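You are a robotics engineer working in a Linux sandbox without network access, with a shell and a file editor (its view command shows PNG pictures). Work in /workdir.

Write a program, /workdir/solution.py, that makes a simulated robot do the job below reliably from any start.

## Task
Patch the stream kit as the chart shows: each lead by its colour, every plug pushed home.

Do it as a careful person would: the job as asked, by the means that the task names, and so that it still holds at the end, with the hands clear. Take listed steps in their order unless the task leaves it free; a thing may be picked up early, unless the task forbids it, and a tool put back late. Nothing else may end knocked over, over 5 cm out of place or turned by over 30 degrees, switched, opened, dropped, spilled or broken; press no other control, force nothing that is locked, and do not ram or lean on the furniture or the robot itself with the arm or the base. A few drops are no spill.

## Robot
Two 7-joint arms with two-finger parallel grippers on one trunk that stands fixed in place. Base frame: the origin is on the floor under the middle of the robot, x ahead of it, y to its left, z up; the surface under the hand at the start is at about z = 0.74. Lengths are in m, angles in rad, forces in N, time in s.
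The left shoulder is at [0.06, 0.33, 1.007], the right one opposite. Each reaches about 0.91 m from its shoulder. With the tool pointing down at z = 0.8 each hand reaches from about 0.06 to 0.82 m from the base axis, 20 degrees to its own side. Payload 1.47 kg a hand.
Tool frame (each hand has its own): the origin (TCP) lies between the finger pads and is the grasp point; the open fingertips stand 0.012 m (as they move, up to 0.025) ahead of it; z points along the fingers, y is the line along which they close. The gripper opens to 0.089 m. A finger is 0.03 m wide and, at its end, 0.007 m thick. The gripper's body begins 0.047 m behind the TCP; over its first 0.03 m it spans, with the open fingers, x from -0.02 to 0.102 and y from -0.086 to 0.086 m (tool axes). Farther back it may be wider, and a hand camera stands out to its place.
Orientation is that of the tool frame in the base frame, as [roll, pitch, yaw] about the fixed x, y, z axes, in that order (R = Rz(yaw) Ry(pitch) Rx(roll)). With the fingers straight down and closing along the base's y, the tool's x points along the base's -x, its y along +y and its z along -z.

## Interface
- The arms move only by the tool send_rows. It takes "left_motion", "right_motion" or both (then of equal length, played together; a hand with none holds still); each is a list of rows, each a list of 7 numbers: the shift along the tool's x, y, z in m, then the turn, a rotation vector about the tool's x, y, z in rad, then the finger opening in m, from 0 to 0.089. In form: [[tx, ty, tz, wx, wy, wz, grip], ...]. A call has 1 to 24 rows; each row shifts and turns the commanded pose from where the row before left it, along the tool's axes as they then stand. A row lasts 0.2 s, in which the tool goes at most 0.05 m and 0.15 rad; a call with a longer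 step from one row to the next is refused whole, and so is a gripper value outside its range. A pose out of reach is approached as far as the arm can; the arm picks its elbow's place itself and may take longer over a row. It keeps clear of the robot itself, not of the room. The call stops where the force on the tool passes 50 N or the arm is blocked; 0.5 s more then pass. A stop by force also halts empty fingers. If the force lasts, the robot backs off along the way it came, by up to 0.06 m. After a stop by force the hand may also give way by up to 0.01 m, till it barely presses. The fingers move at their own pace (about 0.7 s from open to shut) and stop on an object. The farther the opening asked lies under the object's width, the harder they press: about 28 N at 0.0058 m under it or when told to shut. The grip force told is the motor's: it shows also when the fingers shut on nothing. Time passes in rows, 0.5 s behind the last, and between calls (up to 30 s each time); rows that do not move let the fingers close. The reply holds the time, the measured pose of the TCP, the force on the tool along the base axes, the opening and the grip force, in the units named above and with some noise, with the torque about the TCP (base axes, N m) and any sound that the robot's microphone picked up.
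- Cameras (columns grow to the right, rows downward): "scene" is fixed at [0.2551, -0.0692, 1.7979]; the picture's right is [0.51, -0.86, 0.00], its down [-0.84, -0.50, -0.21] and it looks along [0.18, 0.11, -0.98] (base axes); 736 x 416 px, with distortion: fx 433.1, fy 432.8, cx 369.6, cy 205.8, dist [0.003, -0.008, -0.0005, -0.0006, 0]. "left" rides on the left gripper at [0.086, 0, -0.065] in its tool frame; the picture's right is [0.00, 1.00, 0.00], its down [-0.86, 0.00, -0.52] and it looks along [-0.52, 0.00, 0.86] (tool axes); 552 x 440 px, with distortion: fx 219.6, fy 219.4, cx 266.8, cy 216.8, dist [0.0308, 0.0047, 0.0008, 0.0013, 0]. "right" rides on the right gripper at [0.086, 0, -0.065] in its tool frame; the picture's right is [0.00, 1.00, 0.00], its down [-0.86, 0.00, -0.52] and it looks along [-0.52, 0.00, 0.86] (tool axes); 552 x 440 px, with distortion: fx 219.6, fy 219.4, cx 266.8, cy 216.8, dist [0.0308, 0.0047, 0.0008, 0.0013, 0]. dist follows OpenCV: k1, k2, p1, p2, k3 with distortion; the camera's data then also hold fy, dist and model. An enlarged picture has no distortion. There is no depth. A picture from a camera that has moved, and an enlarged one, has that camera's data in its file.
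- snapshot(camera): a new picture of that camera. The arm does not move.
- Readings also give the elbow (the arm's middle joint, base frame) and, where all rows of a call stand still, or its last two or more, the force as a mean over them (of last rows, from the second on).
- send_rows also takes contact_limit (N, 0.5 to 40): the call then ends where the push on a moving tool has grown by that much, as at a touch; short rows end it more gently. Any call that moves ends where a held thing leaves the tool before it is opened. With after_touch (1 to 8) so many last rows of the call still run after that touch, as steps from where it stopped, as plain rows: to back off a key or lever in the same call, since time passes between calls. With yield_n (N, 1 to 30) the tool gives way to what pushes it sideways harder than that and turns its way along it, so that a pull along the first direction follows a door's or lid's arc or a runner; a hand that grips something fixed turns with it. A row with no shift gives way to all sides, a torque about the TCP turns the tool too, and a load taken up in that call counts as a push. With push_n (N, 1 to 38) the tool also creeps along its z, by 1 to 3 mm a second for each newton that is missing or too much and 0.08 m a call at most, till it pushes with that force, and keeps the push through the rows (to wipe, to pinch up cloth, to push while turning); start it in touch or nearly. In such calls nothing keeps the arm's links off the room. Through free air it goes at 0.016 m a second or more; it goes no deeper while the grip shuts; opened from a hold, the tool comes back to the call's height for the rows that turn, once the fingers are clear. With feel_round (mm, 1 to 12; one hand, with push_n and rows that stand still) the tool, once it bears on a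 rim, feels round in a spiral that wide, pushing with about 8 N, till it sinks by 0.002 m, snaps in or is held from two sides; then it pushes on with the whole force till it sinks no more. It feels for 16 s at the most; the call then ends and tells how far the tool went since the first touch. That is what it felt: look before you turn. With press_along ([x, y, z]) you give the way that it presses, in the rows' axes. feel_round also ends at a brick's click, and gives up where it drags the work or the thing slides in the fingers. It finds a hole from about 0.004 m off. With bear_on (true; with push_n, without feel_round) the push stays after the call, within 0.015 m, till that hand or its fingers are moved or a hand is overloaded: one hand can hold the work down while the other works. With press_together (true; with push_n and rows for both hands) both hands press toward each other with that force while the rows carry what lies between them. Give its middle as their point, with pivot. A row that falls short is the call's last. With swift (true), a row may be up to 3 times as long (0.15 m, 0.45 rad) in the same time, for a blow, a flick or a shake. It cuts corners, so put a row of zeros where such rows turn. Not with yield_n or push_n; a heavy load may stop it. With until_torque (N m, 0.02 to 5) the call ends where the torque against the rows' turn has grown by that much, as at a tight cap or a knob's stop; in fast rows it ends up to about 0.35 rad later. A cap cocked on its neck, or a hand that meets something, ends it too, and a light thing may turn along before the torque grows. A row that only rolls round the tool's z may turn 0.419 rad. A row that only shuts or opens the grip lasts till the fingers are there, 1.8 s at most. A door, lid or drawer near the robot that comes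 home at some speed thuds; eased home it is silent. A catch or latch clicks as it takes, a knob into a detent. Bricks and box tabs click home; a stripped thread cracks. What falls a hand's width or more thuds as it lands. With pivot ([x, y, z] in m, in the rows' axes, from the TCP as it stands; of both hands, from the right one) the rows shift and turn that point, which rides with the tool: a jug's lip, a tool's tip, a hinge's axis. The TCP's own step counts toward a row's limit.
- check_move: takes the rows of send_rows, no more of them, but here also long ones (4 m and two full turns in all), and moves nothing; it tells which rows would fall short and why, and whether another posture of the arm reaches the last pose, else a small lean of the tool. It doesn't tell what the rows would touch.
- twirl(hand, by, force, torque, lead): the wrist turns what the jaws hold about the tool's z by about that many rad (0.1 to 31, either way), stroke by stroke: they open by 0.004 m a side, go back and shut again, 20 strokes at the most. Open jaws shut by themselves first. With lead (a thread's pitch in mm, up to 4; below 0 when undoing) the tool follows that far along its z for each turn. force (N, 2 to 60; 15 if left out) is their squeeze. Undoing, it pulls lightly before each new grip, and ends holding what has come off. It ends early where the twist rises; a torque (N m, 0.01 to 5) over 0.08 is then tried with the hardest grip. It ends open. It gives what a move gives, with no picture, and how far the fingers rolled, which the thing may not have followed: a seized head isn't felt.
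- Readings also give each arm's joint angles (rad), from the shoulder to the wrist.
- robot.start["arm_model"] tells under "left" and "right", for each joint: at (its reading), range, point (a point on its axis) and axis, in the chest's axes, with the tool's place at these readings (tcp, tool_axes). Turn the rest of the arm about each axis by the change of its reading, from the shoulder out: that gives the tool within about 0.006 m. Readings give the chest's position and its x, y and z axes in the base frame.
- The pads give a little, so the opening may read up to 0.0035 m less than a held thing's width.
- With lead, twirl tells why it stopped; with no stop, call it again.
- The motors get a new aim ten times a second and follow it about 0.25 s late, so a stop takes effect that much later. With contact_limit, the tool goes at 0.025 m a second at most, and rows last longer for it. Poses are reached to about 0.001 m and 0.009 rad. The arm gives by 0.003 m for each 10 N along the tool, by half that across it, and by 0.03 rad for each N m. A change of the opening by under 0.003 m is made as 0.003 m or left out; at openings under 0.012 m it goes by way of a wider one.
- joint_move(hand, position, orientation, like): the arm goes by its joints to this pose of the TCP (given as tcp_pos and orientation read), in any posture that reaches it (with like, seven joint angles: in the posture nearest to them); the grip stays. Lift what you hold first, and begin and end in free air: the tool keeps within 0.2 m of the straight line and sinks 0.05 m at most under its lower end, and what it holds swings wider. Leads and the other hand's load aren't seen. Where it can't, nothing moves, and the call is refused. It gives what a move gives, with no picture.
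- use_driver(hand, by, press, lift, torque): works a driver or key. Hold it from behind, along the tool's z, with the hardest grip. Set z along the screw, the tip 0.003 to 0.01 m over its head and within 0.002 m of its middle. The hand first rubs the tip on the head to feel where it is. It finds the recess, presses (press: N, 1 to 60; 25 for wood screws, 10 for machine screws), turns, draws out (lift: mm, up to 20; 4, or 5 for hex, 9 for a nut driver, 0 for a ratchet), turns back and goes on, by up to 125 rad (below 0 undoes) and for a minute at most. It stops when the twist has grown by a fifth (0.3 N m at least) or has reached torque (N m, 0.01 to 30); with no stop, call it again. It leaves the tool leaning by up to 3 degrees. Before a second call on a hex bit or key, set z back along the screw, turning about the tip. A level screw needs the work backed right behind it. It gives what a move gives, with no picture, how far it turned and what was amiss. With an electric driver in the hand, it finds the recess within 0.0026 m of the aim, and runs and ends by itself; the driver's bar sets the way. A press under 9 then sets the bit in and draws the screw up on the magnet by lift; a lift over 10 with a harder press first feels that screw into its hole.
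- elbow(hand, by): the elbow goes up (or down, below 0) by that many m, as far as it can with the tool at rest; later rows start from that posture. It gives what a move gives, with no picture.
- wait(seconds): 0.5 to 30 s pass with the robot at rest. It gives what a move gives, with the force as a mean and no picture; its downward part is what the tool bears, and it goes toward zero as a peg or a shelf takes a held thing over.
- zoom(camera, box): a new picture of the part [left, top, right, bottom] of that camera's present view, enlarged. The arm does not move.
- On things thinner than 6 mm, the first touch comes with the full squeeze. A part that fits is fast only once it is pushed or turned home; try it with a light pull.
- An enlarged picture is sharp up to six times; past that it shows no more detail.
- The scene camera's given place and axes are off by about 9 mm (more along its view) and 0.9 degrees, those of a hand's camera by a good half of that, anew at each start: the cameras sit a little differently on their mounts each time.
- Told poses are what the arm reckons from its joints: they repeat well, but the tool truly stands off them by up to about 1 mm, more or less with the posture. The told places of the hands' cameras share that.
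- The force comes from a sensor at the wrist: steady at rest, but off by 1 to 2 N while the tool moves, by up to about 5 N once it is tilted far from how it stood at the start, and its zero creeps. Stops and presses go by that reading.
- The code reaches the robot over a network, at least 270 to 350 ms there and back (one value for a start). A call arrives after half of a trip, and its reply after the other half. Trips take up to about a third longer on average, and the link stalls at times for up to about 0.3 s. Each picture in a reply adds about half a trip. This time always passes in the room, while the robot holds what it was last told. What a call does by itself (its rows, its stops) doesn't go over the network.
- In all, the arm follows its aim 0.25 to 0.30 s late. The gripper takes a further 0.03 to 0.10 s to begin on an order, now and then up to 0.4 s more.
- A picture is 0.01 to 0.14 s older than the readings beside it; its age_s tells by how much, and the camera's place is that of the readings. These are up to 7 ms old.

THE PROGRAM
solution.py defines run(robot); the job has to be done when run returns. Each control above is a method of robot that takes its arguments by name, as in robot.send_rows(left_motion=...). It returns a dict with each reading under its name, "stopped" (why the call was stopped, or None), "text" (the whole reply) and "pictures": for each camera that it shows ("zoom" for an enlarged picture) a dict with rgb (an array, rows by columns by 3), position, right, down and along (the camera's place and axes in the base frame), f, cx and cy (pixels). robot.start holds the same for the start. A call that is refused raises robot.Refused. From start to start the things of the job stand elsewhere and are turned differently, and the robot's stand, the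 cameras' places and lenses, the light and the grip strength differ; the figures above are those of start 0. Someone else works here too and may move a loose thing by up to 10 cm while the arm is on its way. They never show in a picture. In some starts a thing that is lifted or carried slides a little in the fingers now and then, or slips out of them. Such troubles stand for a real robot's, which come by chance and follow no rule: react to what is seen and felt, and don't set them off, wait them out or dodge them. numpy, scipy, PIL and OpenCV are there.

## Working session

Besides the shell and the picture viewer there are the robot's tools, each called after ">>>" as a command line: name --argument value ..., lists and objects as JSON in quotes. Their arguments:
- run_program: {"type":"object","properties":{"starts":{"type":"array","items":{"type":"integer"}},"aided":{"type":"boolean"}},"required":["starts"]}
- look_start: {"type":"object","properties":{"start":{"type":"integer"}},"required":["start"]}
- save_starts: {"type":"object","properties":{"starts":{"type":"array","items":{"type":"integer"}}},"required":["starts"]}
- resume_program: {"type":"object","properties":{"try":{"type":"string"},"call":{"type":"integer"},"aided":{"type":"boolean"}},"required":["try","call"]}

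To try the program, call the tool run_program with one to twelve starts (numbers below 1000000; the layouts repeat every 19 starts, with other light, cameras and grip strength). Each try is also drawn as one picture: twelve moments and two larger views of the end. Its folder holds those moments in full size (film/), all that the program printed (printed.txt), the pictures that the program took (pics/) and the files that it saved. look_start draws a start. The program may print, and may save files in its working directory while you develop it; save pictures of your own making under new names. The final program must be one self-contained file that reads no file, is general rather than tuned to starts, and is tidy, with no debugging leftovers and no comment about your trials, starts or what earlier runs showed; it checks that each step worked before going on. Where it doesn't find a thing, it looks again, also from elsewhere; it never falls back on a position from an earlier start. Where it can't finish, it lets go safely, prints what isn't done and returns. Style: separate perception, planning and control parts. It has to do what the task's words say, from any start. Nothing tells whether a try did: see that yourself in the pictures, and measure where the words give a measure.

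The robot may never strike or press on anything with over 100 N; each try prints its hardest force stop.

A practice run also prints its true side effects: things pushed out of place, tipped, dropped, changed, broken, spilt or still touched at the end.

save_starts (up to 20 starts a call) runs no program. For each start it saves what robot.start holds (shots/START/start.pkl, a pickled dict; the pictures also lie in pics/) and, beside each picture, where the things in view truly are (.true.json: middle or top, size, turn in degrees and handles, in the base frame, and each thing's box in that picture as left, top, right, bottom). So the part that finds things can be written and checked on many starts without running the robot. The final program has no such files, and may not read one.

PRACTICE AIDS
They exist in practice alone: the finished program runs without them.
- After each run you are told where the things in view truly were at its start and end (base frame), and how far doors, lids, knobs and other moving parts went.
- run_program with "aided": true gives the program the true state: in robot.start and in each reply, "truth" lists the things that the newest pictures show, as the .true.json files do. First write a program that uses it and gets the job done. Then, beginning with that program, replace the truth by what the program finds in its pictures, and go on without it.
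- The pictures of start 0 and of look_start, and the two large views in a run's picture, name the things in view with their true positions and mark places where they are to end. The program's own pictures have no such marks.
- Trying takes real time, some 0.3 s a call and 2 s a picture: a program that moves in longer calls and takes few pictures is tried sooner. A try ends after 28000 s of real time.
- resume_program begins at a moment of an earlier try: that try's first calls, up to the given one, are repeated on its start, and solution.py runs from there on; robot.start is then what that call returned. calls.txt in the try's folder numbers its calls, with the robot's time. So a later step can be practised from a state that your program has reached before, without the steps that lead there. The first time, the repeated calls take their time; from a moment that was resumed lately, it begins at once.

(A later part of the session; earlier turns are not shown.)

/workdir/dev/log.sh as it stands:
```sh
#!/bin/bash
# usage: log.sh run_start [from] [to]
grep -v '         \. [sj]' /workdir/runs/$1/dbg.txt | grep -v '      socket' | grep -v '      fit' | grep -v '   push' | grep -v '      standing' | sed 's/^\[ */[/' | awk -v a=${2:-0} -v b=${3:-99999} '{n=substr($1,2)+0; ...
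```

>>> run_program --starts '[1,2,3,5,6,7,8,9,10,11]' --aided true

```text
start 1: the program ran to its end; ended at 1156 s after 558 calls; force stops 0; side effects: none; picture: runs/023_start1/film.png
truly, at the start (base frame, m): red lead middle [0.518, 0.044, 0.743]; red plug middle [0.509, 0.165, 0.747], turned -22.0 degrees; red plug middle [0.55, 0.143, 0.747], turned -14.0 degrees; blue lead middle [0.495, 0.474, 0.743]; blue plug middle [0.404, 0.546, 0.747], turned 74.0 degrees; blue plug middle [0.427, 0.6, 0.747], turned 41.0 degrees; yellow lead middle [0.427, -0.054, 0.743]; yellow plug middle [0.413, 0.083, 0.747], turned 150.0 degrees; yellow plug middle [0.459, 0.08, 0.747], turned 0.0 degrees; green lead middle [0.481, -0.155, 0.743]; green plug middle [0.502, -0.019, 0.748], turned 4.0 degrees; green plug middle [0.546, -0.033, 0.747], turned 111.0 degrees; purple lead middle [0.415, -0.341, 0.743]; purple plug middle [0.416, -0.211, 0.747], turned -84.0 degrees; purple plug middle [0.462, -0.22, 0.748], turned -98.0 degrees
truly, at the end (base frame, m): red lead middle [0.638, 0.27, 0.881]; red plug middle [0.612, 0.415, 0.791], turned -45.0 degrees; red plug middle [0.612, 0.13, 0.79], turned -97.0 degrees; blue lead middle [0.541, 0.183, 0.813]; blue plug middle [0.612, 0.285, 0.79], turned -79.0 degrees; blue plug middle [0.612, 0.09, 0.79], turned -83.0 degrees; yellow lead middle [0.567, -0.096, 0.808]; yellow plug middle [0.612, 0.01, 0.79], turned -26.0 degrees; yellow plug middle [0.612, -0.128, 0.79], turned -85.0 degrees; green lead middle [0.579, -0.182, 0.807]; green plug middle [0.612, -0.03, 0.79], turned -50.0 degrees; green plug middle [0.612, -0.275, 0.791], turned -68.0 degrees; purple lead middle [0.589, -0.283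, 0.827]; purple plug middle [0.612, -0.172, 0.799], turned 90.0 degrees; purple plug middle [0.612, -0.385, 0.799], turned -91.0 degrees
All ten plugs are home.

start 2: the program ran to its end; ended at 1988 s after 909 calls; force stops 0; side effects: none; picture: runs/023_start2/film.png
truly, at the start (base frame, m): red lead middle [0.299, 0.09, 0.744]; red plug middle [0.281, 0.227, 0.748], turned -71.0 degrees; red plug middle [0.328, 0.225, 0.747], turned 69.0 degrees; blue lead middle [0.282, 0.224, 0.757]; blue plug middle [0.241, 0.343, 0.747], turned 23.0 degrees; blue plug middle [0.284, 0.359, 0.747], turned -163.0 degrees; yellow lead middle [0.254, -0.1, 0.743]; yellow plug middle [0.244, 0.039, 0.747], turned 11.0 degrees; yellow plug middle [0.29, 0.031, 0.748], turned -21.0 degrees; green lead middle [0.381, -0.272, 0.743]; green plug middle [0.367, -0.134, 0.747], turned 16.0 degrees; green plug middle [0.413, -0.137, 0.747], turned 50.0 degrees; purple lead middle [0.246, -0.348, 0.743]; purple plug middle [0.235, -0.219, 0.747], turned -81.0 degrees; purple plug middle [0.281, -0.223, 0.747], turned -106.0 degrees; patch chart middle [0.663, -0.008, 0.873], turned -93.0 degrees
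truly, at the end (base frame, m): red lead middle [0.447, 0.219, 0.875]; red plug middle [0.462, 0.08, 0.791], turned -91.0 degrees; red plug middle [0.462, 0.365, 0.79], turned 175.0 degrees; blue lead middle [0.431, 0.115, 0.802]; blue plug middle [0.462, 0.235, 0.79], turned 108.0 degrees; blue plug middle [0.462, 0.04, 0.79], turned -90.0 degrees; yellow lead middle [0.414, -0.148, 0.814]; yellow plug middle [0.462, -0.04, 0.79], turned -36.0 degrees; yellow plug middle [0.462, -0.178, 0.79], turned -88.0 degrees; green lead middle [0.43, -0.225, 0.811]; green plug middle [0.462, -0.08, 0.791], turned -20.0 degrees; green plug middle [0.462, -0.325, 0.791], turned -63.0 degrees; purple lead middle [0.368, -0.432, 0.775]; purple plug middle [0.326, -0.261, 0.747], turned 10.0 degrees; purple plug middle [0.462, -0.435, 0.799], turned -91.0 degrees
ENCODER NET: the arm cannot bring the plug to its socket like this
Not done: no plug is home in ENCODER NET.

start 3: the program ran to its end; ended at 1265 s after 618 calls; force stops 0; side effects: none; picture: runs/023_start3/film.png
truly, at the start (base frame, m): red lead middle [0.453, 0.154, 0.743]; red plug middle [0.443, 0.292, 0.747], turned 49.0 degrees; red plug middle [0.489, 0.287, 0.747], turned 18.0 degrees; blue lead middle [0.494, 0.419, 0.743]; blue plug middle [0.433, 0.536, 0.747], turned 43.0 degrees; blue plug middle [0.473, 0.557, 0.747], turned 34.0 degrees; yellow lead middle [0.334, 0.044, 0.743]; yellow plug middle [0.354, 0.181, 0.747], turned -1.0 degrees; yellow plug middle [0.398, 0.166, 0.747], turned 87.0 degrees; green lead middle [0.47, -0.106, 0.743]; green plug middle [0.461, 0.032, 0.747], turned 53.0 degrees; green plug middle [0.507, 0.027, 0.747], turned 158.0 degrees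; purple lead middle [0.398, -0.252, 0.743]; purple plug middle [0.339, -0.137, 0.747], turned -68.0 degrees; purple plug middle [0.383, -0.123, 0.747], turned -80.0 degrees
truly, at the end (base frame, m): red lead middle [0.57, 0.357, 0.873]; red plug middle [0.562, 0.515, 0.79], turned -38.0 degrees; red plug middle [0.562, 0.23, 0.791], turned -75.0 degrees; blue lead middle [0.546, 0.326, 0.852]; blue plug middle [0.562, 0.385, 0.79], turned -76.0 degrees; blue plug middle [0.562, 0.19, 0.79], turned -82.0 degrees; yellow lead middle [0.528, 0.0, 0.8]; yellow plug middle [0.562, 0.11, 0.79], turned -34.0 degrees; yellow plug middle [0.562, -0.028, 0.79], turned -85.0 degrees; green lead middle [0.53, -0.082, 0.827]; green plug middle [0.562, 0.07, 0.79], turned 117.0 degrees; green plug middle [0.562, -0.175, 0.79], turned -66.0 degrees; purple lead middle [0.541, -0.179, 0.831]; purple plug middle [0.562, -0.285, 0.799], turned -90.0 degrees
SWITCHER VIEW: no plug could be taken
SWITCHER VIEW: no plug could be taken
SWITCHER VIEW: no plug could be taken
All ten plugs are home.

start 5: the program ran to its end; ended at 1202 s after 560 calls; force stops 0; side effects: none; picture: runs/023_start5/film.png
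truly, at the start (base frame, m): red lead middle [0.503, 0.126, 0.743]; red plug middle [0.517, 0.263, 0.747], turned 65.0 degrees; red plug middle [0.561, 0.251, 0.747], turned 8.0 degrees; blue lead middle [0.431, 0.224, 0.743]; blue plug middle [0.426, 0.352, 0.747], turned 26.0 degrees; blue plug middle [0.472, 0.349, 0.747], turned 2.0 degrees; yellow lead middle [0.379, 0.008, 0.743]; yellow plug middle [0.389, 0.145, 0.747], turned -3.0 degrees; yellow plug middle [0.434, 0.134, 0.747], turned 160.0 degrees; green lead middle [0.54, -0.166, 0.743]; green plug middle [0.48, -0.042, 0.747], turned 36.0 degrees; green plug middle [0.524, -0.029, 0.747], turned 70.0 degrees; purple lead middle [0.395, -0.354, 0.743]; purple plug middle [0.39, -0.224, 0.747], turned -93.0 degrees; purple plug middle [0.436, -0.231, 0.747], turned -105.0 degrees
truly, at the end (base frame, m): red lead middle [0.584, 0.258, 0.821]; red plug middle [0.612, 0.415, 0.79], turned 12.0 degrees; red plug middle [0.612, 0.13, 0.791], turned -87.0 degrees; blue lead middle [0.564, 0.148, 0.816]; blue plug middle [0.612, 0.285, 0.79], turned -75.0 degrees; blue plug middle [0.612, 0.09, 0.79], turned -86.0 degrees; yellow lead middle [0.565, -0.094, 0.808]; yellow plug middle [0.612, 0.01, 0.791], turned -20.0 degrees; yellow plug middle [0.612, -0.128, 0.79], turned -88.0 degrees; green lead middle [0.573, -0.188, 0.824]; green plug middle [0.612, -0.03, 0.79], turned -40.0 degrees; green plug middle [0.612, -0.275, 0.79], turned -64.0 degrees; purple lead middle [0.588, -0.28, 0.828]; purple plug middle [0.612, -0.172, 0.799], turned 90.0 degrees; purple plug middle [0.612, -0.385, 0.799], turned -91.0 degrees
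All ten plugs are home.

start 6: the program ran to its end; ended at 2002 s after 930 calls; force stops 0; side effects: none; picture: runs/023_start6/film.png
truly, at the start (base frame, m): red lead middle [0.347, 0.151, 0.743]; red plug middle [0.347, 0.289, 0.747], turned 21.0 degrees; red plug middle [0.392, 0.281, 0.747], turned 61.0 degrees; blue lead middle [0.232, 0.291, 0.743]; blue plug middle [0.244, 0.429, 0.747], turned -7.0 degrees; blue plug middle [0.289, 0.418, 0.747], turned 1.0 degrees; yellow lead middle [0.257, -0.047, 0.743]; yellow plug middle [0.249, 0.091, 0.747], turned 120.0 degrees; yellow plug middle [0.294, 0.086, 0.747], turned 154.0 degrees; green lead middle [0.4, -0.191, 0.743]; green plug middle [0.352, -0.065, 0.747], turned 26.0 degrees; green plug middle [0.396, -0.052, 0.747], turned -177.0 degrees; purple lead middle [0.246, -0.31, 0.743]; purple plug middle [0.227, -0.182, 0.747], turned -87.0 degrees; purple plug middle [0.273, -0.184, 0.747], turned -98.0 degrees; patch chart middle [0.721, 0.083, 0.873], turned -96.0 degrees
truly, at the end (base frame, m): red lead middle [0.427, 0.244, 0.84]; red plug middle [0.462, 0.415, 0.791], turned -41.0 degrees; red plug middle [0.462, 0.13, 0.79], turned -83.0 degrees; blue lead middle [0.411, 0.179, 0.818]; blue plug middle [0.462, 0.09, 0.79], turned -87.0 degrees; yellow lead middle [0.413, -0.096, 0.812]; yellow plug middle [0.462, -0.128, 0.79], turned -80.0 degrees; green lead middle [0.502, -0.156, 0.894]; green plug middle [0.462, -0.03, 0.79], turned 147.0 degrees; green plug middle [0.462, -0.275, 0.79], turned 102.0 degrees; purple lead middle [0.375, -0.416, 0.78]; purple plug middle [0.462, -0.385, 0.799], turned -90.0 degrees
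ENCODER NET: the arm cannot bring the plug to its socket like this
Not done: no plug is home in ENCODER NET.

start 7: the program ran to its end; ended at 1981 s after 905 calls; force stops 0; side effects: none; picture: runs/023_start7/film.png
truly, at the start (base frame, m): red lead middle [0.362, 0.062, 0.743]; red plug middle [0.322, 0.196, 0.747], turned 83.0 degrees; red plug middle [0.383, 0.199, 0.748], turned -36.0 degrees; blue lead middle [0.374, 0.233, 0.743]; blue plug middle [0.315, 0.358, 0.747], turned 62.0 degrees; blue plug middle [0.36, 0.371, 0.747], turned 32.0 degrees; yellow lead middle [0.305, -0.143, 0.743]; yellow plug middle [0.255, -0.014, 0.747], turned -166.0 degrees; yellow plug middle [0.291, -0.008, 0.747], turned 41.0 degrees; green lead middle [0.359, -0.226, 0.744]; green plug middle [0.363, -0.088, 0.747], turned 177.0 degrees; green plug middle [0.397, -0.096, 0.747], turned 77.0 degrees; purple lead middle [0.328, -0.325, 0.744]; purple plug middle [0.243, -0.222, 0.747], turned 122.0 degrees; purple plug middle [0.281, -0.21, 0.748], turned -55.0 degrees; patch chart middle [0.739, -0.11, 0.873], turned -79.0 degrees
truly, at the end (base frame, m): red lead middle [0.427, 0.22, 0.877]; red plug middle [0.462, 0.08, 0.79], turned -76.0 degrees; red plug middle [0.462, 0.365, 0.79], turned -4.0 degrees; blue lead middle [0.445, 0.122, 0.803]; blue plug middle [0.462, 0.235, 0.79], turned 81.0 degrees; blue plug middle [0.462, 0.04, 0.79], turned -83.0 degrees; yellow lead middle [0.414, -0.147, 0.81]; yellow plug middle [0.462, -0.178, 0.791], turned -91.0 degrees; green lead middle [0.431, -0.227, 0.81]; green plug middle [0.462, -0.08, 0.79], turned -40.0 degrees; green plug middle [0.462, -0.325, 0.79], turned -59.0 degrees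; purple lead middle [0.373, -0.457, 0.774]; purple plug middle [0.292, -0.308, 0.747], turned -6.0 degrees; purple plug middle [0.462, -0.435, 0.799], turned -91.0 degrees
ENCODER NET: the arm cannot bring the plug to its socket like this
Not done: no plug is home in ENCODER NET.

start 8: the program ran to its end; ended at 1113 s after 543 calls; force stops 0; side effects: none; picture: runs/023_start8/film.png
truly, at the start (base frame, m): red lead middle [0.464, 0.047, 0.743]; red plug middle [0.468, 0.185, 0.747], turned 28.0 degrees; red plug middle [0.513, 0.176, 0.747], turned 13.0 degrees; blue lead middle [0.377, 0.23, 0.743]; blue plug middle [0.404, 0.365, 0.747], turned 5.0 degrees; blue plug middle [0.447, 0.349, 0.747], turned -11.0 degrees; yellow lead middle [0.36, -0.058, 0.743]; yellow plug middle [0.333, 0.078, 0.747], turned 20.0 degrees; yellow plug middle [0.38, 0.079, 0.747], turned 164.0 degrees; green lead middle [0.445, -0.193, 0.743]; green plug middle [0.452, -0.056, 0.747], turned 25.0 degrees; green plug middle [0.497, -0.065, 0.747], turned 74.0 degrees; purple lead middle [0.368, -0.331, 0.743]; purple plug middle [0.33, -0.207, 0.747], turned -78.0 degrees; purple plug middle [0.376, -0.202, 0.747], turned -90.0 degrees; patch chart middle [0.811, -0.015, 0.873], turned -81.0 degrees
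truly, at the end (base frame, m): red lead middle [0.578, 0.213, 0.858]; red plug middle [0.562, 0.365, 0.79], turned -75.0 degrees; red plug middle [0.562, 0.08, 0.79], turned -71.0 degrees; blue lead middle [0.556, 0.16, 0.853]; blue plug middle [0.562, 0.235, 0.791], turned -38.0 degrees; blue plug middle [0.562, 0.04, 0.79], turned -84.0 degrees; yellow lead middle [0.514, -0.146, 0.813]; yellow plug middle [0.562, -0.04, 0.79], turned -45.0 degrees; yellow plug middle [0.562, -0.178, 0.79], turned -78.0 degrees; green lead middle [0.521, -0.231, 0.816]; green plug middle [0.562, -0.08, 0.79], turned -31.0 degrees; green plug middle [0.562, -0.325, 0.79], turned -86.0 degrees; purple lead middle [0.539, -0.331, 0.829]; purple plug middle [0.562, -0.222, 0.799], turned 90.0 degrees; purple plug middle [0.562, -0.435, 0.799], turned -91.0 degrees
All ten plugs are home.

start 9: the program ran to its end; ended at 1405 s after 638 calls; force stops 0; side effects: none; picture: runs/023_start9/film.png
truly, at the start (base frame, m): red lead middle [0.401, -0.016, 0.743]; red plug middle [0.356, 0.108, 0.747], turned 37.0 degrees; red plug middle [0.399, 0.124, 0.747], turned 32.0 degrees; blue lead middle [0.27, 0.092, 0.743]; blue plug middle [0.253, 0.229, 0.747], turned 16.0 degrees; blue plug middle [0.299, 0.227, 0.747], turned 14.0 degrees; yellow lead middle [0.255, -0.154, 0.743]; yellow plug middle [0.229, -0.019, 0.747], turned 104.0 degrees; yellow plug middle [0.274, -0.017, 0.747], turned 166.0 degrees; green lead middle [0.407, -0.279, 0.743]; green plug middle [0.36, -0.159, 0.747], turned 42.0 degrees; green plug middle [0.401, -0.138, 0.747], turned 166.0 degrees; purple lead middle [0.322, -0.402, 0.743]; purple plug middle [0.27, -0.287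, 0.747], turned -67.0 degrees; purple plug middle [0.315, -0.269, 0.747], turned 98.0 degrees; patch chart middle [0.651, 0.029, 0.873], turned -90.0 degrees
truly, at the end (base frame, m): red lead middle [0.444, 0.162, 0.861]; red plug middle [0.462, 0.315, 0.79], turned -43.0 degrees; red plug middle [0.462, 0.03, 0.79], turned -83.0 degrees; blue lead middle [0.442, 0.1, 0.847]; blue plug middle [0.462, 0.185, 0.79], turned -59.0 degrees; blue plug middle [0.462, -0.01, 0.79], turned -34.0 degrees; yellow lead middle [0.421, -0.195, 0.806]; yellow plug middle [0.462, -0.09, 0.79], turned 14.0 degrees; yellow plug middle [0.462, -0.228, 0.79], turned -85.0 degrees; green lead middle [0.52, -0.251, 0.865]; green plug middle [0.462, -0.375, 0.79], turned 98.0 degrees; green plug middle [0.462, -0.13, 0.79], turned 100.0 degrees; purple lead middle [0.404, -0.405, 0.828]; purple plug middle [0.462, -0.273, 0.8], turned -90.0 degrees; purple plug middle [0.462, -0.485, 0.799], turned -91.0 degrees; windshield middle [0.35, 0.87, 0.77], turned -90.0 degrees
SCREEN IN: the fingers did not close on the plug
All ten plugs are home.

start 10: the program ran to its end; ended at 1848 s after 838 calls; force stops 0; side effects: none; picture: runs/023_start10/film.png
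truly, at the start (base frame, m): red lead middle [0.387, 0.02, 0.743]; red plug middle [0.34, 0.15, 0.747], turned 23.0 degrees; red plug middle [0.385, 0.158, 0.747], turned 32.0 degrees; blue lead middle [0.289, 0.132, 0.743]; blue plug middle [0.307, 0.269, 0.747], turned 6.0 degrees; blue plug middle [0.351, 0.256, 0.747], turned -7.0 degrees; yellow lead middle [0.249, -0.177, 0.743]; yellow plug middle [0.237, -0.039, 0.747], turned 72.0 degrees; yellow plug middle [0.283, -0.043, 0.747], turned 142.0 degrees; green lead middle [0.398, -0.257, 0.743]; green plug middle [0.34, -0.137, 0.747], turned 32.0 degrees; green plug middle [0.382, -0.118, 0.747], turned -171.0 degrees; purple lead middle [0.226, -0.439, 0.743]; purple plug middle [0.234, -0.31, 0.747], turned -9.0 degrees; purple plug middle [0.278, -0.32, 0.747], turned -98.0 degrees; patch chart middle [0.681, 0.03, 0.873], turned -93.0 degrees
truly, at the end (base frame, m): red lead middle [0.444, 0.146, 0.87]; red plug middle [0.462, 0.315, 0.79], turned -52.0 degrees; red plug middle [0.462, 0.03, 0.791], turned -76.0 degrees; blue lead middle [0.451, 0.109, 0.848]; blue plug middle [0.462, 0.185, 0.79], turned -63.0 degrees; blue plug middle [0.462, -0.01, 0.79], turned -85.0 degrees; yellow lead middle [0.483, -0.189, 0.859]; yellow plug middle [0.462, -0.09, 0.79], turned 51.0 degrees; yellow plug middle [0.462, -0.228, 0.79], turned -92.0 degrees; green lead middle [0.42, -0.264, 0.855]; green plug middle [0.462, -0.13, 0.791], turned 36.0 degrees; green plug middle [0.462, -0.375, 0.79], turned -81.0 degrees; purple lead middle [0.373, -0.525, 0.783]; purple plug middle [0.293, -0.381, 0.749], turned 13.0 degrees; purple plug middle [0.462, -0.486, 0.799], turned -90.0 degrees; windshield middle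 [0.35, 0.87, 0.77], turned -90.0 degrees
ENCODER NET: the arm cannot bring the plug to its socket like this
Not done: no plug is home in ENCODER NET.

start 11: the program ran to its end; ended at 1467 s after 763 calls; force stops 0; side effects: none; picture: runs/023_start11/film.png
truly, at the start (base frame, m): red lead middle [0.438, 0.193, 0.743]; red plug middle [0.447, 0.331, 0.747], turned 12.0 degrees; red plug middle [0.492, 0.32, 0.747], turned 38.0 degrees; blue lead middle [0.324, 0.354, 0.742]; blue plug middle [0.381, 0.479, 0.747], turned -34.0 degrees; blue plug middle [0.419, 0.453, 0.747], turned -34.0 degrees; yellow lead middle [0.393, 0.024, 0.743]; yellow plug middle [0.338, 0.15, 0.747], turned 167.0 degrees; yellow plug middle [0.382, 0.161, 0.747], turned 156.0 degrees; green lead middle [0.441, -0.111, 0.743]; green plug middle [0.471, 0.024, 0.747], turned 154.0 degrees; green plug middle [0.514, 0.006, 0.747], turned 47.0 degrees; purple lead middle [0.469, -0.276, 0.743]; purple plug middle [0.471, -0.146, 0.747], turned -89.0 degrees; purple plug middle [0.516, -0.155, 0.747], turned -110.0 degrees; patch chart middle [0.808, -0.006, 0.873], turned -93.0 degrees
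truly, at the end (base frame, m): red lead middle [0.525, 0.302, 0.839]; red plug middle [0.562, 0.465, 0.79], turned 15.0 degrees; red plug middle [0.562, 0.18, 0.79], turned -79.0 degrees; blue lead middle [0.512, 0.23, 0.828]; blue plug middle [0.562, 0.335, 0.79], turned -43.0 degrees; blue plug middle [0.562, 0.14, 0.79], turned -75.0 degrees; yellow lead middle [0.523, -0.045, 0.806]; yellow plug middle [0.562, 0.06, 0.79], turned 16.0 degrees; yellow plug middle [0.562, -0.078, 0.79], turned -81.0 degrees; green lead middle [0.609, -0.223, 0.854]; green plug middle [0.562, -0.225, 0.79], turned 118.0 degrees; green plug middle [0.578, -0.21, 0.793], turned -14.0 degrees; purple lead middle [0.524, -0.242, 0.833]; purple plug middle [0.562, -0.122, 0.8], turned 90.0 degrees; purple plug middle [0.562, -0.334, 0.799], turned -90.0 degrees
SCREEN IN: the plug did not find the socket's mouth
SWITCHER VIEW: no plug could be taken
SWITCHER VIEW: no plug could be taken
SWITCHER VIEW: no plug could be taken
SWITCHER VIEW: no plug could be taken
SWITCHER VIEW: no plug could be taken
SWITCHER VIEW: no plug could be taken
Not done: no plug is home in SWITCHER VIEW.
```

```bash
cd /workdir; W=260 dev/log.sh 023_start2 90 260 | grep -v -E 'tip|relook|socket off'; grep -h entered runs/023_*/dbg.txt | awk '{print $(NF-1),$NF}' | sort | uniq -c; grep -h -c OUTER runs/023_*/dbg.txt
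```

```text
[92  166.4]    JUDGE MODEM NET 0.95 -0.6
[94  173.6] ===== SCREEN IN
[102  182.4] SURVEY [ 0.3907 -0.1763  0.7506] [('green', [0.414, -0.15, 0.748], 86, 0, 0.9), ('green', [0.368, -0.147, 0.748], 86, 0, 0.89), ('purple', [0.299, -0.316, 0.748], 114, 0, 0.71)]
[102  182.4] PLAN left lay first [ 0.4142 -0.1503  0.7481] width 0.015 slack 0.0 open 0.033 angle 90 cost 0.55 3.59 [ 0.95  0.4  -0.04  1.63  0.02  1.11  2.39] [ 0.3094 -0.18    0.7481]
[116  228.0] ===== SCREEN IN
[125  240.3] SURVEY [ 0.3442 -0.1955  0.7506] [('green', [0.366, -0.16, 0.748], 87, 0, 0.91), ('green', [0.32, -0.173, 0.748], 109, 0, 0.92), ('purple', [0.299, -0.316, 0.749], 115, -3, 0.93)]
[125  240.3] PLAN right plug first [ 0.3203 -0.1734  0.7481] width 0.015 slack 0.0 open 0.033 angle 37 cost 0.29 0.55 [ 1.26 -1.1  -1.32  2.68 -0.14  1.02 -1.57] None
[135  259.8]    carry 112 0.14
[144  289.1]    entered 0 0.0
[155  309.7]    JUDGE SCREEN IN 0.92 -0.0
[157  316.9] ===== ENCODER NET
[165  325.7] SURVEY [ 0.3028 -0.349   0.7506] [('purple', [0.3, -0.317, 0.748], 114, 0, 0.96)]
[165  325.7] PLAN right plug only [ 0.3    -0.3167  0.7481] width 0.015 slack 0.0 open 0.033 angle 30 cost 0.1 0.21 [ 1.08 -1.12 -1.49  2.42 -0.17  1.52 -1.86] None
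[175  344.9]          . check right hand would fall short: row 4 (row 4: joint 2, 4 at its end (1 is at the shoulder); short by 0.003 m and 0.07 rad; another posture of the arm reaches the last pose)
[175  344.9] SETBACK the arm cannot bring the plug to its socket like this
[181  367.0] ===== ENCODER NET
[189  376.3] SURVEY [ 0.3018 -0.347   0.7506] [('purple', [0.3, -0.318, 0.748], 114, 0, 0.96)]
[189  376.3] PLAN right lay only [ 0.3001 -0.3175  0.7481] width 0.015 slack 0.0 open 0.033 angle -64 cost 0.14 2.83 [-0.5  -1.33  0.9   2.88  0.51  1.21  0.93] [ 0.2931 -0.3175  0.7481]
[202  415.9] ===== ENCODER NET
[210  427.8] SURVEY [ 0.2952 -0.3466  0.7506] [('purple', [0.294, -0.317, 0.748], 108, 0, 0.96)]
[210  427.8] PLAN right lay only [ 0.2943 -0.3173  0.7481] width 0.015 slack 0.0 open 0.033 angle -90 cost 0.0 2.94 [-0.33 -0.9   0.34  2.83  0.29  1.2   1.04] [ 0.2931 -0.3173  0.7481]
[223  465.3] ===== ENCODER NET
[231  476.7] SURVEY [ 0.2967 -0.3456  0.7506] [('purple', [0.296, -0.317, 0.748], 107, 0, 0.96)]
[231  476.7] PLAN right lay only [ 0.2956 -0.3168  0.7481] width 0.015 slack 0.0 open 0.033 angle 90 cost 0.48 3.34 [ 0.45 -0.89 -0.43  2.8  -0.36  1.2  -1.58] [ 0.2931 -0.3167  0.7481]
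[244  512.1] ===== ENCODER NET
[252  520.2] SURVEY [ 0.2922 -0.3371  0.7506] [('purple', [0.295, -0.318, 0.748], 108, 0, 0.96)]
[252  520.2] PLAN right lay only [ 0.2946 -0.3185  0.7481] width 0.015 slack 0.0 open 0.033 angle -90 cost 0.55 3.55 [-0.3  -0.94  0.39  2.83  0.33  1.23  1.08] [ 0.2931 -0.3185  0.7481]
      3 -3 0.0
     86 0 0.0
      7 3 0.0
0
0
1
0
0
0
0
0
0
0
```

```bash
cd /workdir; for s in 6 7 10 9 1 3 5 8 11; do echo == $s; W=250 dev/log.sh 023_start$s | awk '/===== ENCODER NET/{f=1;n++} /===== ENCODER IN/{exit} f&&n<=2' | grep -E 'SURVEY|PLAN|held|check|carry|refused' | cut -c1-250; done
```

```text
== 6
[232  500.4] SURVEY [ 0.2918 -0.3699  0.7501] [('green', [0.307, -0.274, 0.748], 140, 0, 0.95), ('green', [0.411, -0.372, 0.784], 144, -14, 0.42), ('purple', [0.289, -0.337, 0.748], 113, 0, 0.95)]
[232  500.4] PLAN right plug only [ 0.2885 -0.3371  0.7476] width 0.015 slack 0.0 open 0.033 angle 30 cost 0.1 0.23 [ 1.01 -1.19 -1.48  2.41 -0.22  1.58 -1.84] None
[241  518.1]    held 0.66 True dtip [-0.   0.2 -0.5] dang -0.1
[242  518.1]          . check right hand would fall short: row 4 (row 4: joint 2, 4 at its end (1 is at the shoulder); short by 0.003 m and 0.122 rad; another posture of the arm reaches the last pose)
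[256  549.2] SURVEY [ 0.2908 -0.3668  0.7501] [('green', [0.307, -0.274, 0.748], 140, 0, 0.94), ('green', [0.411, -0.371, 0.784], 144, -13, 0.42), ('purple', [0.289, -0.337, 0.748], 119, 0, 0.95)]
[256  549.2] PLAN left lay only [ 0.2885 -0.3374  0.7476] width 0.015 slack 0.0 open 0.033 angle -90 cost 0.28 3.5 [ 1.17  0.99  0.19  0.68 -0.16  1.48  0.23] [ 0.2592 -0.3074  0.7476]
== 7
[175  358.2] SURVEY [ 0.2982 -0.3515  0.75  ] [('green', [0.379, -0.229, 0.756], 106, 24, 0.45), ('purple', [0.297, -0.323, 0.748], 113, 0, 0.97)]
[175  358.2] PLAN right plug only [ 0.2974 -0.3233  0.7475] width 0.015 slack 0.0 open 0.033 angle 30 cost 0.1 0.2 [ 1.04 -1.13 -1.49  2.42 -0.17  1.52 -1.86] None
[184  377.5]    held 0.62 True dtip [-0.2  0.2 -0.4] dang -0.0
[185  377.5]          . check right hand would fall short: row 4 (row 4: joint 2, 4 at its end (1 is at the shoulder); short by 0.002 m and 0.087 rad; another posture of the arm reaches the last pose)
[199  409.1] SURVEY [ 0.2991 -0.3515  0.75  ] [('green', [0.379, -0.229, 0.756], 106, 23, 0.46), ('purple', [0.298, -0.323, 0.748], 114, 0, 0.96)]
[199  409.1] PLAN right lay only [ 0.2979 -0.3229  0.7475] width 0.015 slack 0.0 open 0.033 angle 90 cost 0.0 2.91 [ 0.5  -0.91 -0.43  2.81 -0.36  1.21 -1.63] [ 0.2926 -0.3229  0.7475]
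== 10
[139  279.2] SURVEY [ 0.2838 -0.4075  0.75  ] [('purple', [0.28, -0.376, 0.748], 119, 0, 0.96)]
[139  279.2] PLAN right plug only [ 0.2803 -0.3759  0.7475] width 0.015 slack 0.0 open 0.033 angle 44 cost 0.8 0.92 [ 1.02 -1.34 -1.33  2.37 -0.45  1.74 -1.74] None
[148  299.2]    held 0.68 True dtip [0.3 0.9 0.3] dang -0.0
[149  299.2]          . check right hand would fall short: row 4, 5, 6, 7 (row 4: joint 2, 4 at its end (1 is at the shoulder); short by 0.009 m and 0.419 rad; another posture of the arm reaches the last pose)
[163  331.9] SURVEY [ 0.2843 -0.4076  0.75  ] [('purple', [0.28, -0.376, 0.748], 120, 0, 0.95)]
[163  331.9] PLAN right lay only [ 0.2805 -0.3757  0.7475] width 0.015 slack 0.0 open 0.033 angle 90 cost 0.25 3.37 [ 0.46 -1.04 -0.61  2.81 -0.54  1.32 -1.82] [ 0.2766 -0.3157  0.7475]
== 9
[221  487.2] SURVEY [ 0.3235 -0.4102  0.7502] [('green', [0.277, -0.379, 0.748], 151, 0, 0.93), ('purple', [0.322, -0.378, 0.748], 107, 0, 0.91)]
[221  487.2] PLAN right plug only [ 0.3221 -0.3781  0.7477] width 0.015 slack 0.0 open 0.027 angle 30 cost 1.82 1.83 [ 1.06 -1.1  -1.55  2.27 -0.16  1.57 -1.89] None
[230  506.2]    held 0.76 False dtip [-0.5  1.1 -1.5] dang 0.1
[231  506.2]    carry 90 0.0
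[237  526.2]    held 0.56 False dtip [-0.5  0.8 -1.6] dang 0.0
== 1
[139  266.6] SURVEY [ 0.4438 -0.2947  0.7501] [('purple', [0.446, -0.273, 0.748], 116, 0, 0.96)]
[139  266.6] PLAN right plug only [ 0.4458 -0.2731  0.7476] width 0.015 slack 0.0 open 0.033 angle 30 cost 0.1 0.29 [-0.19  0.34 -0.15  1.93  0.71  1.73 -2.58] None
[148  285.8]    held 0.67 True dtip [0.3 0.1 0.3] dang -0.0
[149  285.8]    carry 180 3.01
[156  307.6]    held 0.61 True dtip [ 0.6  0.4 -0.2] dang 0.0
== 3
[166  336.9] SURVEY [ 0.3724 -0.2164  0.7501] [('purple', [0.372, -0.191, 0.748], 125, 0, 0.96)]
[166  336.9] PLAN right plug only [ 0.3719 -0.1907  0.7476] width 0.015 slack 0.0 open 0.033 angle 30 cost 0.1 0.43 [ 1.67 -1.14 -1.58  2.25 -0.14  1.33 -1.75] None
[175  355.9]    held 0.66 True dtip [0.3 0.7 0.3] dang -0.0
[176  355.9]    carry 180 3.0
[183  378.9]    held 0.6 True dtip [0.4 0.5 0.3] dang 0.1
== 5
[180  377.3] SURVEY [ 0.4316 -0.3139  0.7501] [('purple', [0.428, -0.282, 0.748], 121, 0, 0.95)]
[180  377.3] PLAN right plug only [ 0.4278 -0.2818  0.7476] width 0.015 slack 0.0 open 0.033 angle 30 cost 0.1 0.29 [-0.25  0.34 -0.08  1.92  0.63  1.77 -2.62] None
[189  395.5]    held 0.67 True dtip [ 0.2  0.3 -0. ] dang 0.0
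[190  395.5]    carry 180 3.0
[197  418.6]    held 0.52 True dtip [ 0.3 -0.4  0.3] dang -0.0
== 8
[147  276.6] SURVEY [ 0.4035 -0.3492  0.7501] [('purple', [0.401, -0.318, 0.748], 114, 0, 0.96)]
[147  276.6] PLAN right plug only [ 0.4012 -0.318   0.7476] width 0.015 slack 0.0 open 0.038 angle 30 cost 0.89 0.99 [ 1.24 -1.1  -1.57  2.3  -0.11  1.27 -1.75] None
[156  295.4]    held 0.63 True dtip [1.2 0.6 1.8] dang -0.0
[157  295.4]    carry 180 3.0
[164  316.9]    held 0.54 True dtip [ 1.1 -0.   1.5] dang 0.0
== 11
[308  598.5] SURVEY [ 0.4564 -0.2987  0.7502] [('purple', [0.456, -0.271, 0.748], 101, 0, 0.96)]
[308  598.5] PLAN right plug only [ 0.4562 -0.2715  0.7477] width 0.015 slack 0.0 open 0.033 angle 37 cost 0.61 0.85 [-0.1   0.14 -0.24  2.15  0.79  1.49 -2.44] None
[317  617.9]    held 0.72 True dtip [ 0.5 -0.5  0.3] dang -0.1
[318  617.9]    carry 180 3.03
[325  639.4]    held 0.53 True dtip [0.4 0.2 0.4] dang -0.2
```

```bash
cd /workdir && wc -l src/*.py && cat src/1_head.py && cat dev/build.sh
```

```text
  219 src/1_head.py
  377 src/2_see.py
   85 src/3_hold.py
  482 src/4_plan.py
  620 src/5_ctrl.py
 1783 total
"""Patch the stream kit: each lead goes into the two sockets that the chart names for its colour.

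The hand cameras find the kit and are calibrated on its sockets. The sockets are then served from
right to left, so that the hand never leans over a finished plug and no finished cord spans a free
socket. A plug is taken from behind with the hand slanting down, turned upright, measured in the
fingers, felt into its socket and pushed home.
"""
from dataclasses import dataclass, replace
from itertools import islice, product

import cv2
import numpy as np
from scipy.optimize import least_squares
from scipy.spatial.transform import Rotation
import sys; sys.path.insert(0, '/workdir/dev'); from dbg import Proxy, note, say  #D

# ======================================================================================
# The job, and the shapes of the kit, the plugs and the hand
# ======================================================================================

MM = 0.001
DEG = np.pi / 180
UP = np.array([0.0, 0.0, 1.0])

PATCH_CHART = {
    "red": ("STAGE CAM OUT", "SWITCHER IN 2"),
    "blue": ("CROWD CAM OUT", "SWITCHER IN 3"),
    "yellow": ("SWITCHER PGM", "ENCODER IN"),
    "green": ("SWITCHER VIEW", "SCREEN IN"),
    "purple": ("ENCODER NET", "MODEM NET"),
}

# Kit frame, in mm: origin in the mouth of ENCODER IN, x to the back, y along the row, z up.
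SOCKET_Y = {
    "MODEM NET": -257, "SCREEN IN": -147.3, "ENCODER NET": -44, "ENCODER IN": 0,
    "SWITCHER VIEW": 98, "SWITCHER PGM": 138, "SWITCHER AUX": 178, "SWITCHER IN 3": 218,
    "SWITCHER IN 2": 258, "SWITCHER IN 1": 298, "CROWD CAM OUT": 413.5, "STAGE CAM OUT": 544.5,
}
TABLE_HEIGHT = 0.74
DEVICE_HEIGHT = 45 * MM
ENCODER = (-30, 80, -69, 25, -45, 0)
KIT_SOLIDS = [  # x from, to, y from, to, z from, to
    (-30, 80, -290, -224, -45, 0), (-30, 80, -181, -114, -45, 0), ENCODER,
    (-30, 80, 70, 326, -45, 0), (-30, 80, 370, 457, -45, 0), (-30, 80, 501, 588, -45, 0),
    (64, 77, -206, -90, 0, 92),
    *[(65, 73, y - 4, y + 4, 0, 70) for y in (-277, -237, 383, 444, 514, 575)],
]
CHART_FOOT, CHART_LEAN, CHART_TOP = 85 * MM, 0.3, 225 * MM

# Hue range (degrees) and least saturation of each lead.
COLOURS = {"red": (-14, 20, 0.52), "yellow": (36, 66, 0.64), "green": (84, 150, 0.38),
           "blue": (192, 238, 0.36), "purple": (250, 312, 0.24)}

GRIP_RADIUS = 7.5 * MM
GRIP_LENGTH = 30 * MM
BOOT_LENGTH = 10 * MM
CORD_RADIUS = 2.3 * MM
CORD_LENGTH = 0.42
NOSE = (8.0, 11.7)  # the sides of a keyed plug's nose, in mm


@dataclass(frozen=True)
class Shape:
    """A kind of plug. Lengths are counted from the rear shoulder of its grip."""
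    keyed: bool
    coloured: float
    length: float
    end_width: float


JACK = Shape(keyed=False, coloured=24 * MM, length=60 * MM, end_width=6.35 * MM)
NET = Shape(keyed=True, coloured=30 * MM, length=43 * MM, end_width=np.mean(NOSE) * MM)

FINGER_HEEL = np.array([-15, 0, 24.5]) * MM  # the fingertip's corner away from the camera


def shape_for(socket):
    return NET if socket.endswith("NET") else JACK


def shape_of(colour):
    return shape_for(PATCH_CHART[colour][0])


def hand_boxes(opening):
    """The hand as boxes in the tool frame, mirrored in y. The first two are the finger."""
    g = opening / MM / 2
    return np.array([
        (-15, 15, g, g + 7, -14, 24.5), (-9, 9, g, g + 12, -30, 18.5),
        (-12, 12, g, g + 24, -46, -22), (-8, 8, 0, 54 + 0.8 * g, -62, -38),
        (-31, 31, 0, 54, -90, -46), (-38, 38, 0, 54, -150, -90), (-55, 0, 0, 20, -127, -80),
        (73, 100, 0, 17, -100, -66), (90, 116, 0, 17, -105, -80), (0, 80, 0, 12, -140, -90),
        (-48, 48, 0, 48, -290, -150)]) * MM


# ======================================================================================
# Geometry
# ======================================================================================

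def unit(v):
    return v / np.linalg.norm(v, axis=-1, keepdims=True)


def level(azimuth):
    """The level unit vector with this azimuth."""
    return np.array([np.cos(azimuth), np.sin(azimuth), 0.0])


def azimuth_of(v):
    return np.arctan2(v[1], v[0])


def turn(vector):
    return Rotation.from_rotvec(vector).as_matrix()


def turn_between(a, b):
    """The rotation vector from axes a to axes b, in the axes a."""
    return Rotation.from_matrix(a.T @ b).as_rotvec()


def tool_axes(heading, lean):
    """Fingers down and the camera toward the azimuth heading, then leant to the camera's side."""
    x = np.cos(lean) * level(heading) - np.sin(lean) * UP
    z = -np.sin(lean) * level(heading) - np.cos(lean) * UP
    return np.column_stack([x, np.cross(z, x), z])


def box_corners(boxes):
    return np.array([corner for b in boxes for corner in product(b[0:2], b[2:4], b[4:6])])


def box_distance(points, boxes):
    """Signed distance of each point from the nearest of the boxes."""
    out = np.maximum(boxes[:, 0::2] - points[:, None], points[:, None] - boxes[:, 1::2])
    return (np.linalg.norm(np.maximum(out, 0), axis=2) + np.minimum(out.max(2), 0)).min(1)


@dataclass(frozen=True)
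class Pose:
    p: np.ndarray
    R: np.ndarray

    def place(self, local):
        return self.p + local @ self.R.T

    def local(self, points):
        return (points - self.p) @ self.R

    def shifted(self, by):
        return Pose(self.p + by, self.R)

    def toward(self, other, share):
        return Pose(self.p + share * (other.p - self.p), self.R @ turn(share * turn_between(self.R, other.R)))

    def way_to(self, other, step, angle):
        """Evenly spaced poses up to and including the other."""
        n = 1 + int(max(np.linalg.norm(other.p - self.p) / step,
                        np.linalg.norm(turn_between(self.R, other.R)) / angle))
        return [self.toward(other, (i + 1) / n) for i in range(n)]


class Kit(Pose):
    """Where the row of devices stands."""

    @property
    def table(self):
        return self.p[2] - DEVICE_HEIGHT

    @property
    def yaw(self):
        return azimuth_of(self.R[:, 0])

    def socket(self, name):
        return self.place(np.array([0, SOCKET_Y[name] * MM, 0]))


@dataclass(frozen=True, eq=False)
class Plug:
    """A plug by the middle of its rear shoulder and the direction in which it points."""
    colour: str
    rear: np.ndarray
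    axis: np.ndarray
    score: float = 1.0

    @property
    def shape(self):
        return shape_of(self.colour)

    @property
    def middle(self):
        return self.at(self.shape.coloured / 2)

    @property
    def tip(self):
        return self.at(self.shape.length)

    def at(self, s):
        return self.rear + np.multiply.outer(s, self.axis)

    def distance(self, points, start, end):
        """How far the points are from this stretch of the plug's axis."""
        return np.linalg.norm(points - self.at(np.clip((points - self.rear) @ self.axis, start, end)), axis=-1)

    def stands_at(self, socket):
        return self.axis[2] < -0.9 and self.distance(socket, 0, self.shape.length) < 6 * MM

    def pivoted(self, rotation, s):
        """The plug turned by this rotation vector about the point s along it."""
        axis = turn(rotation) @ self.axis
        return replace(self, rear=self.at(s) - s * axis, axis=axis)

    def seen_from(self, pose):
        return replace(self, rear=pose.local(self.rear), axis=self.axis @ pose.R)

    def carried_by(self, pose):
        return replace(self, rear=pose.place(self.rear), axis=pose.R @ self.axis)


#!/bin/bash
cd /workdir
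if [ "$1" = final ]; then cat src/[1-9]_*.py | grep -v '#D$' > solution.py; else cat src/[1-9]_*.py > solution.py; fi
cat src/[1-9]_*.py > dev/sol.py
python3 -c "import ast;ast.parse(open('/workdir/solution.py').read())" && wc -l solution.py
```

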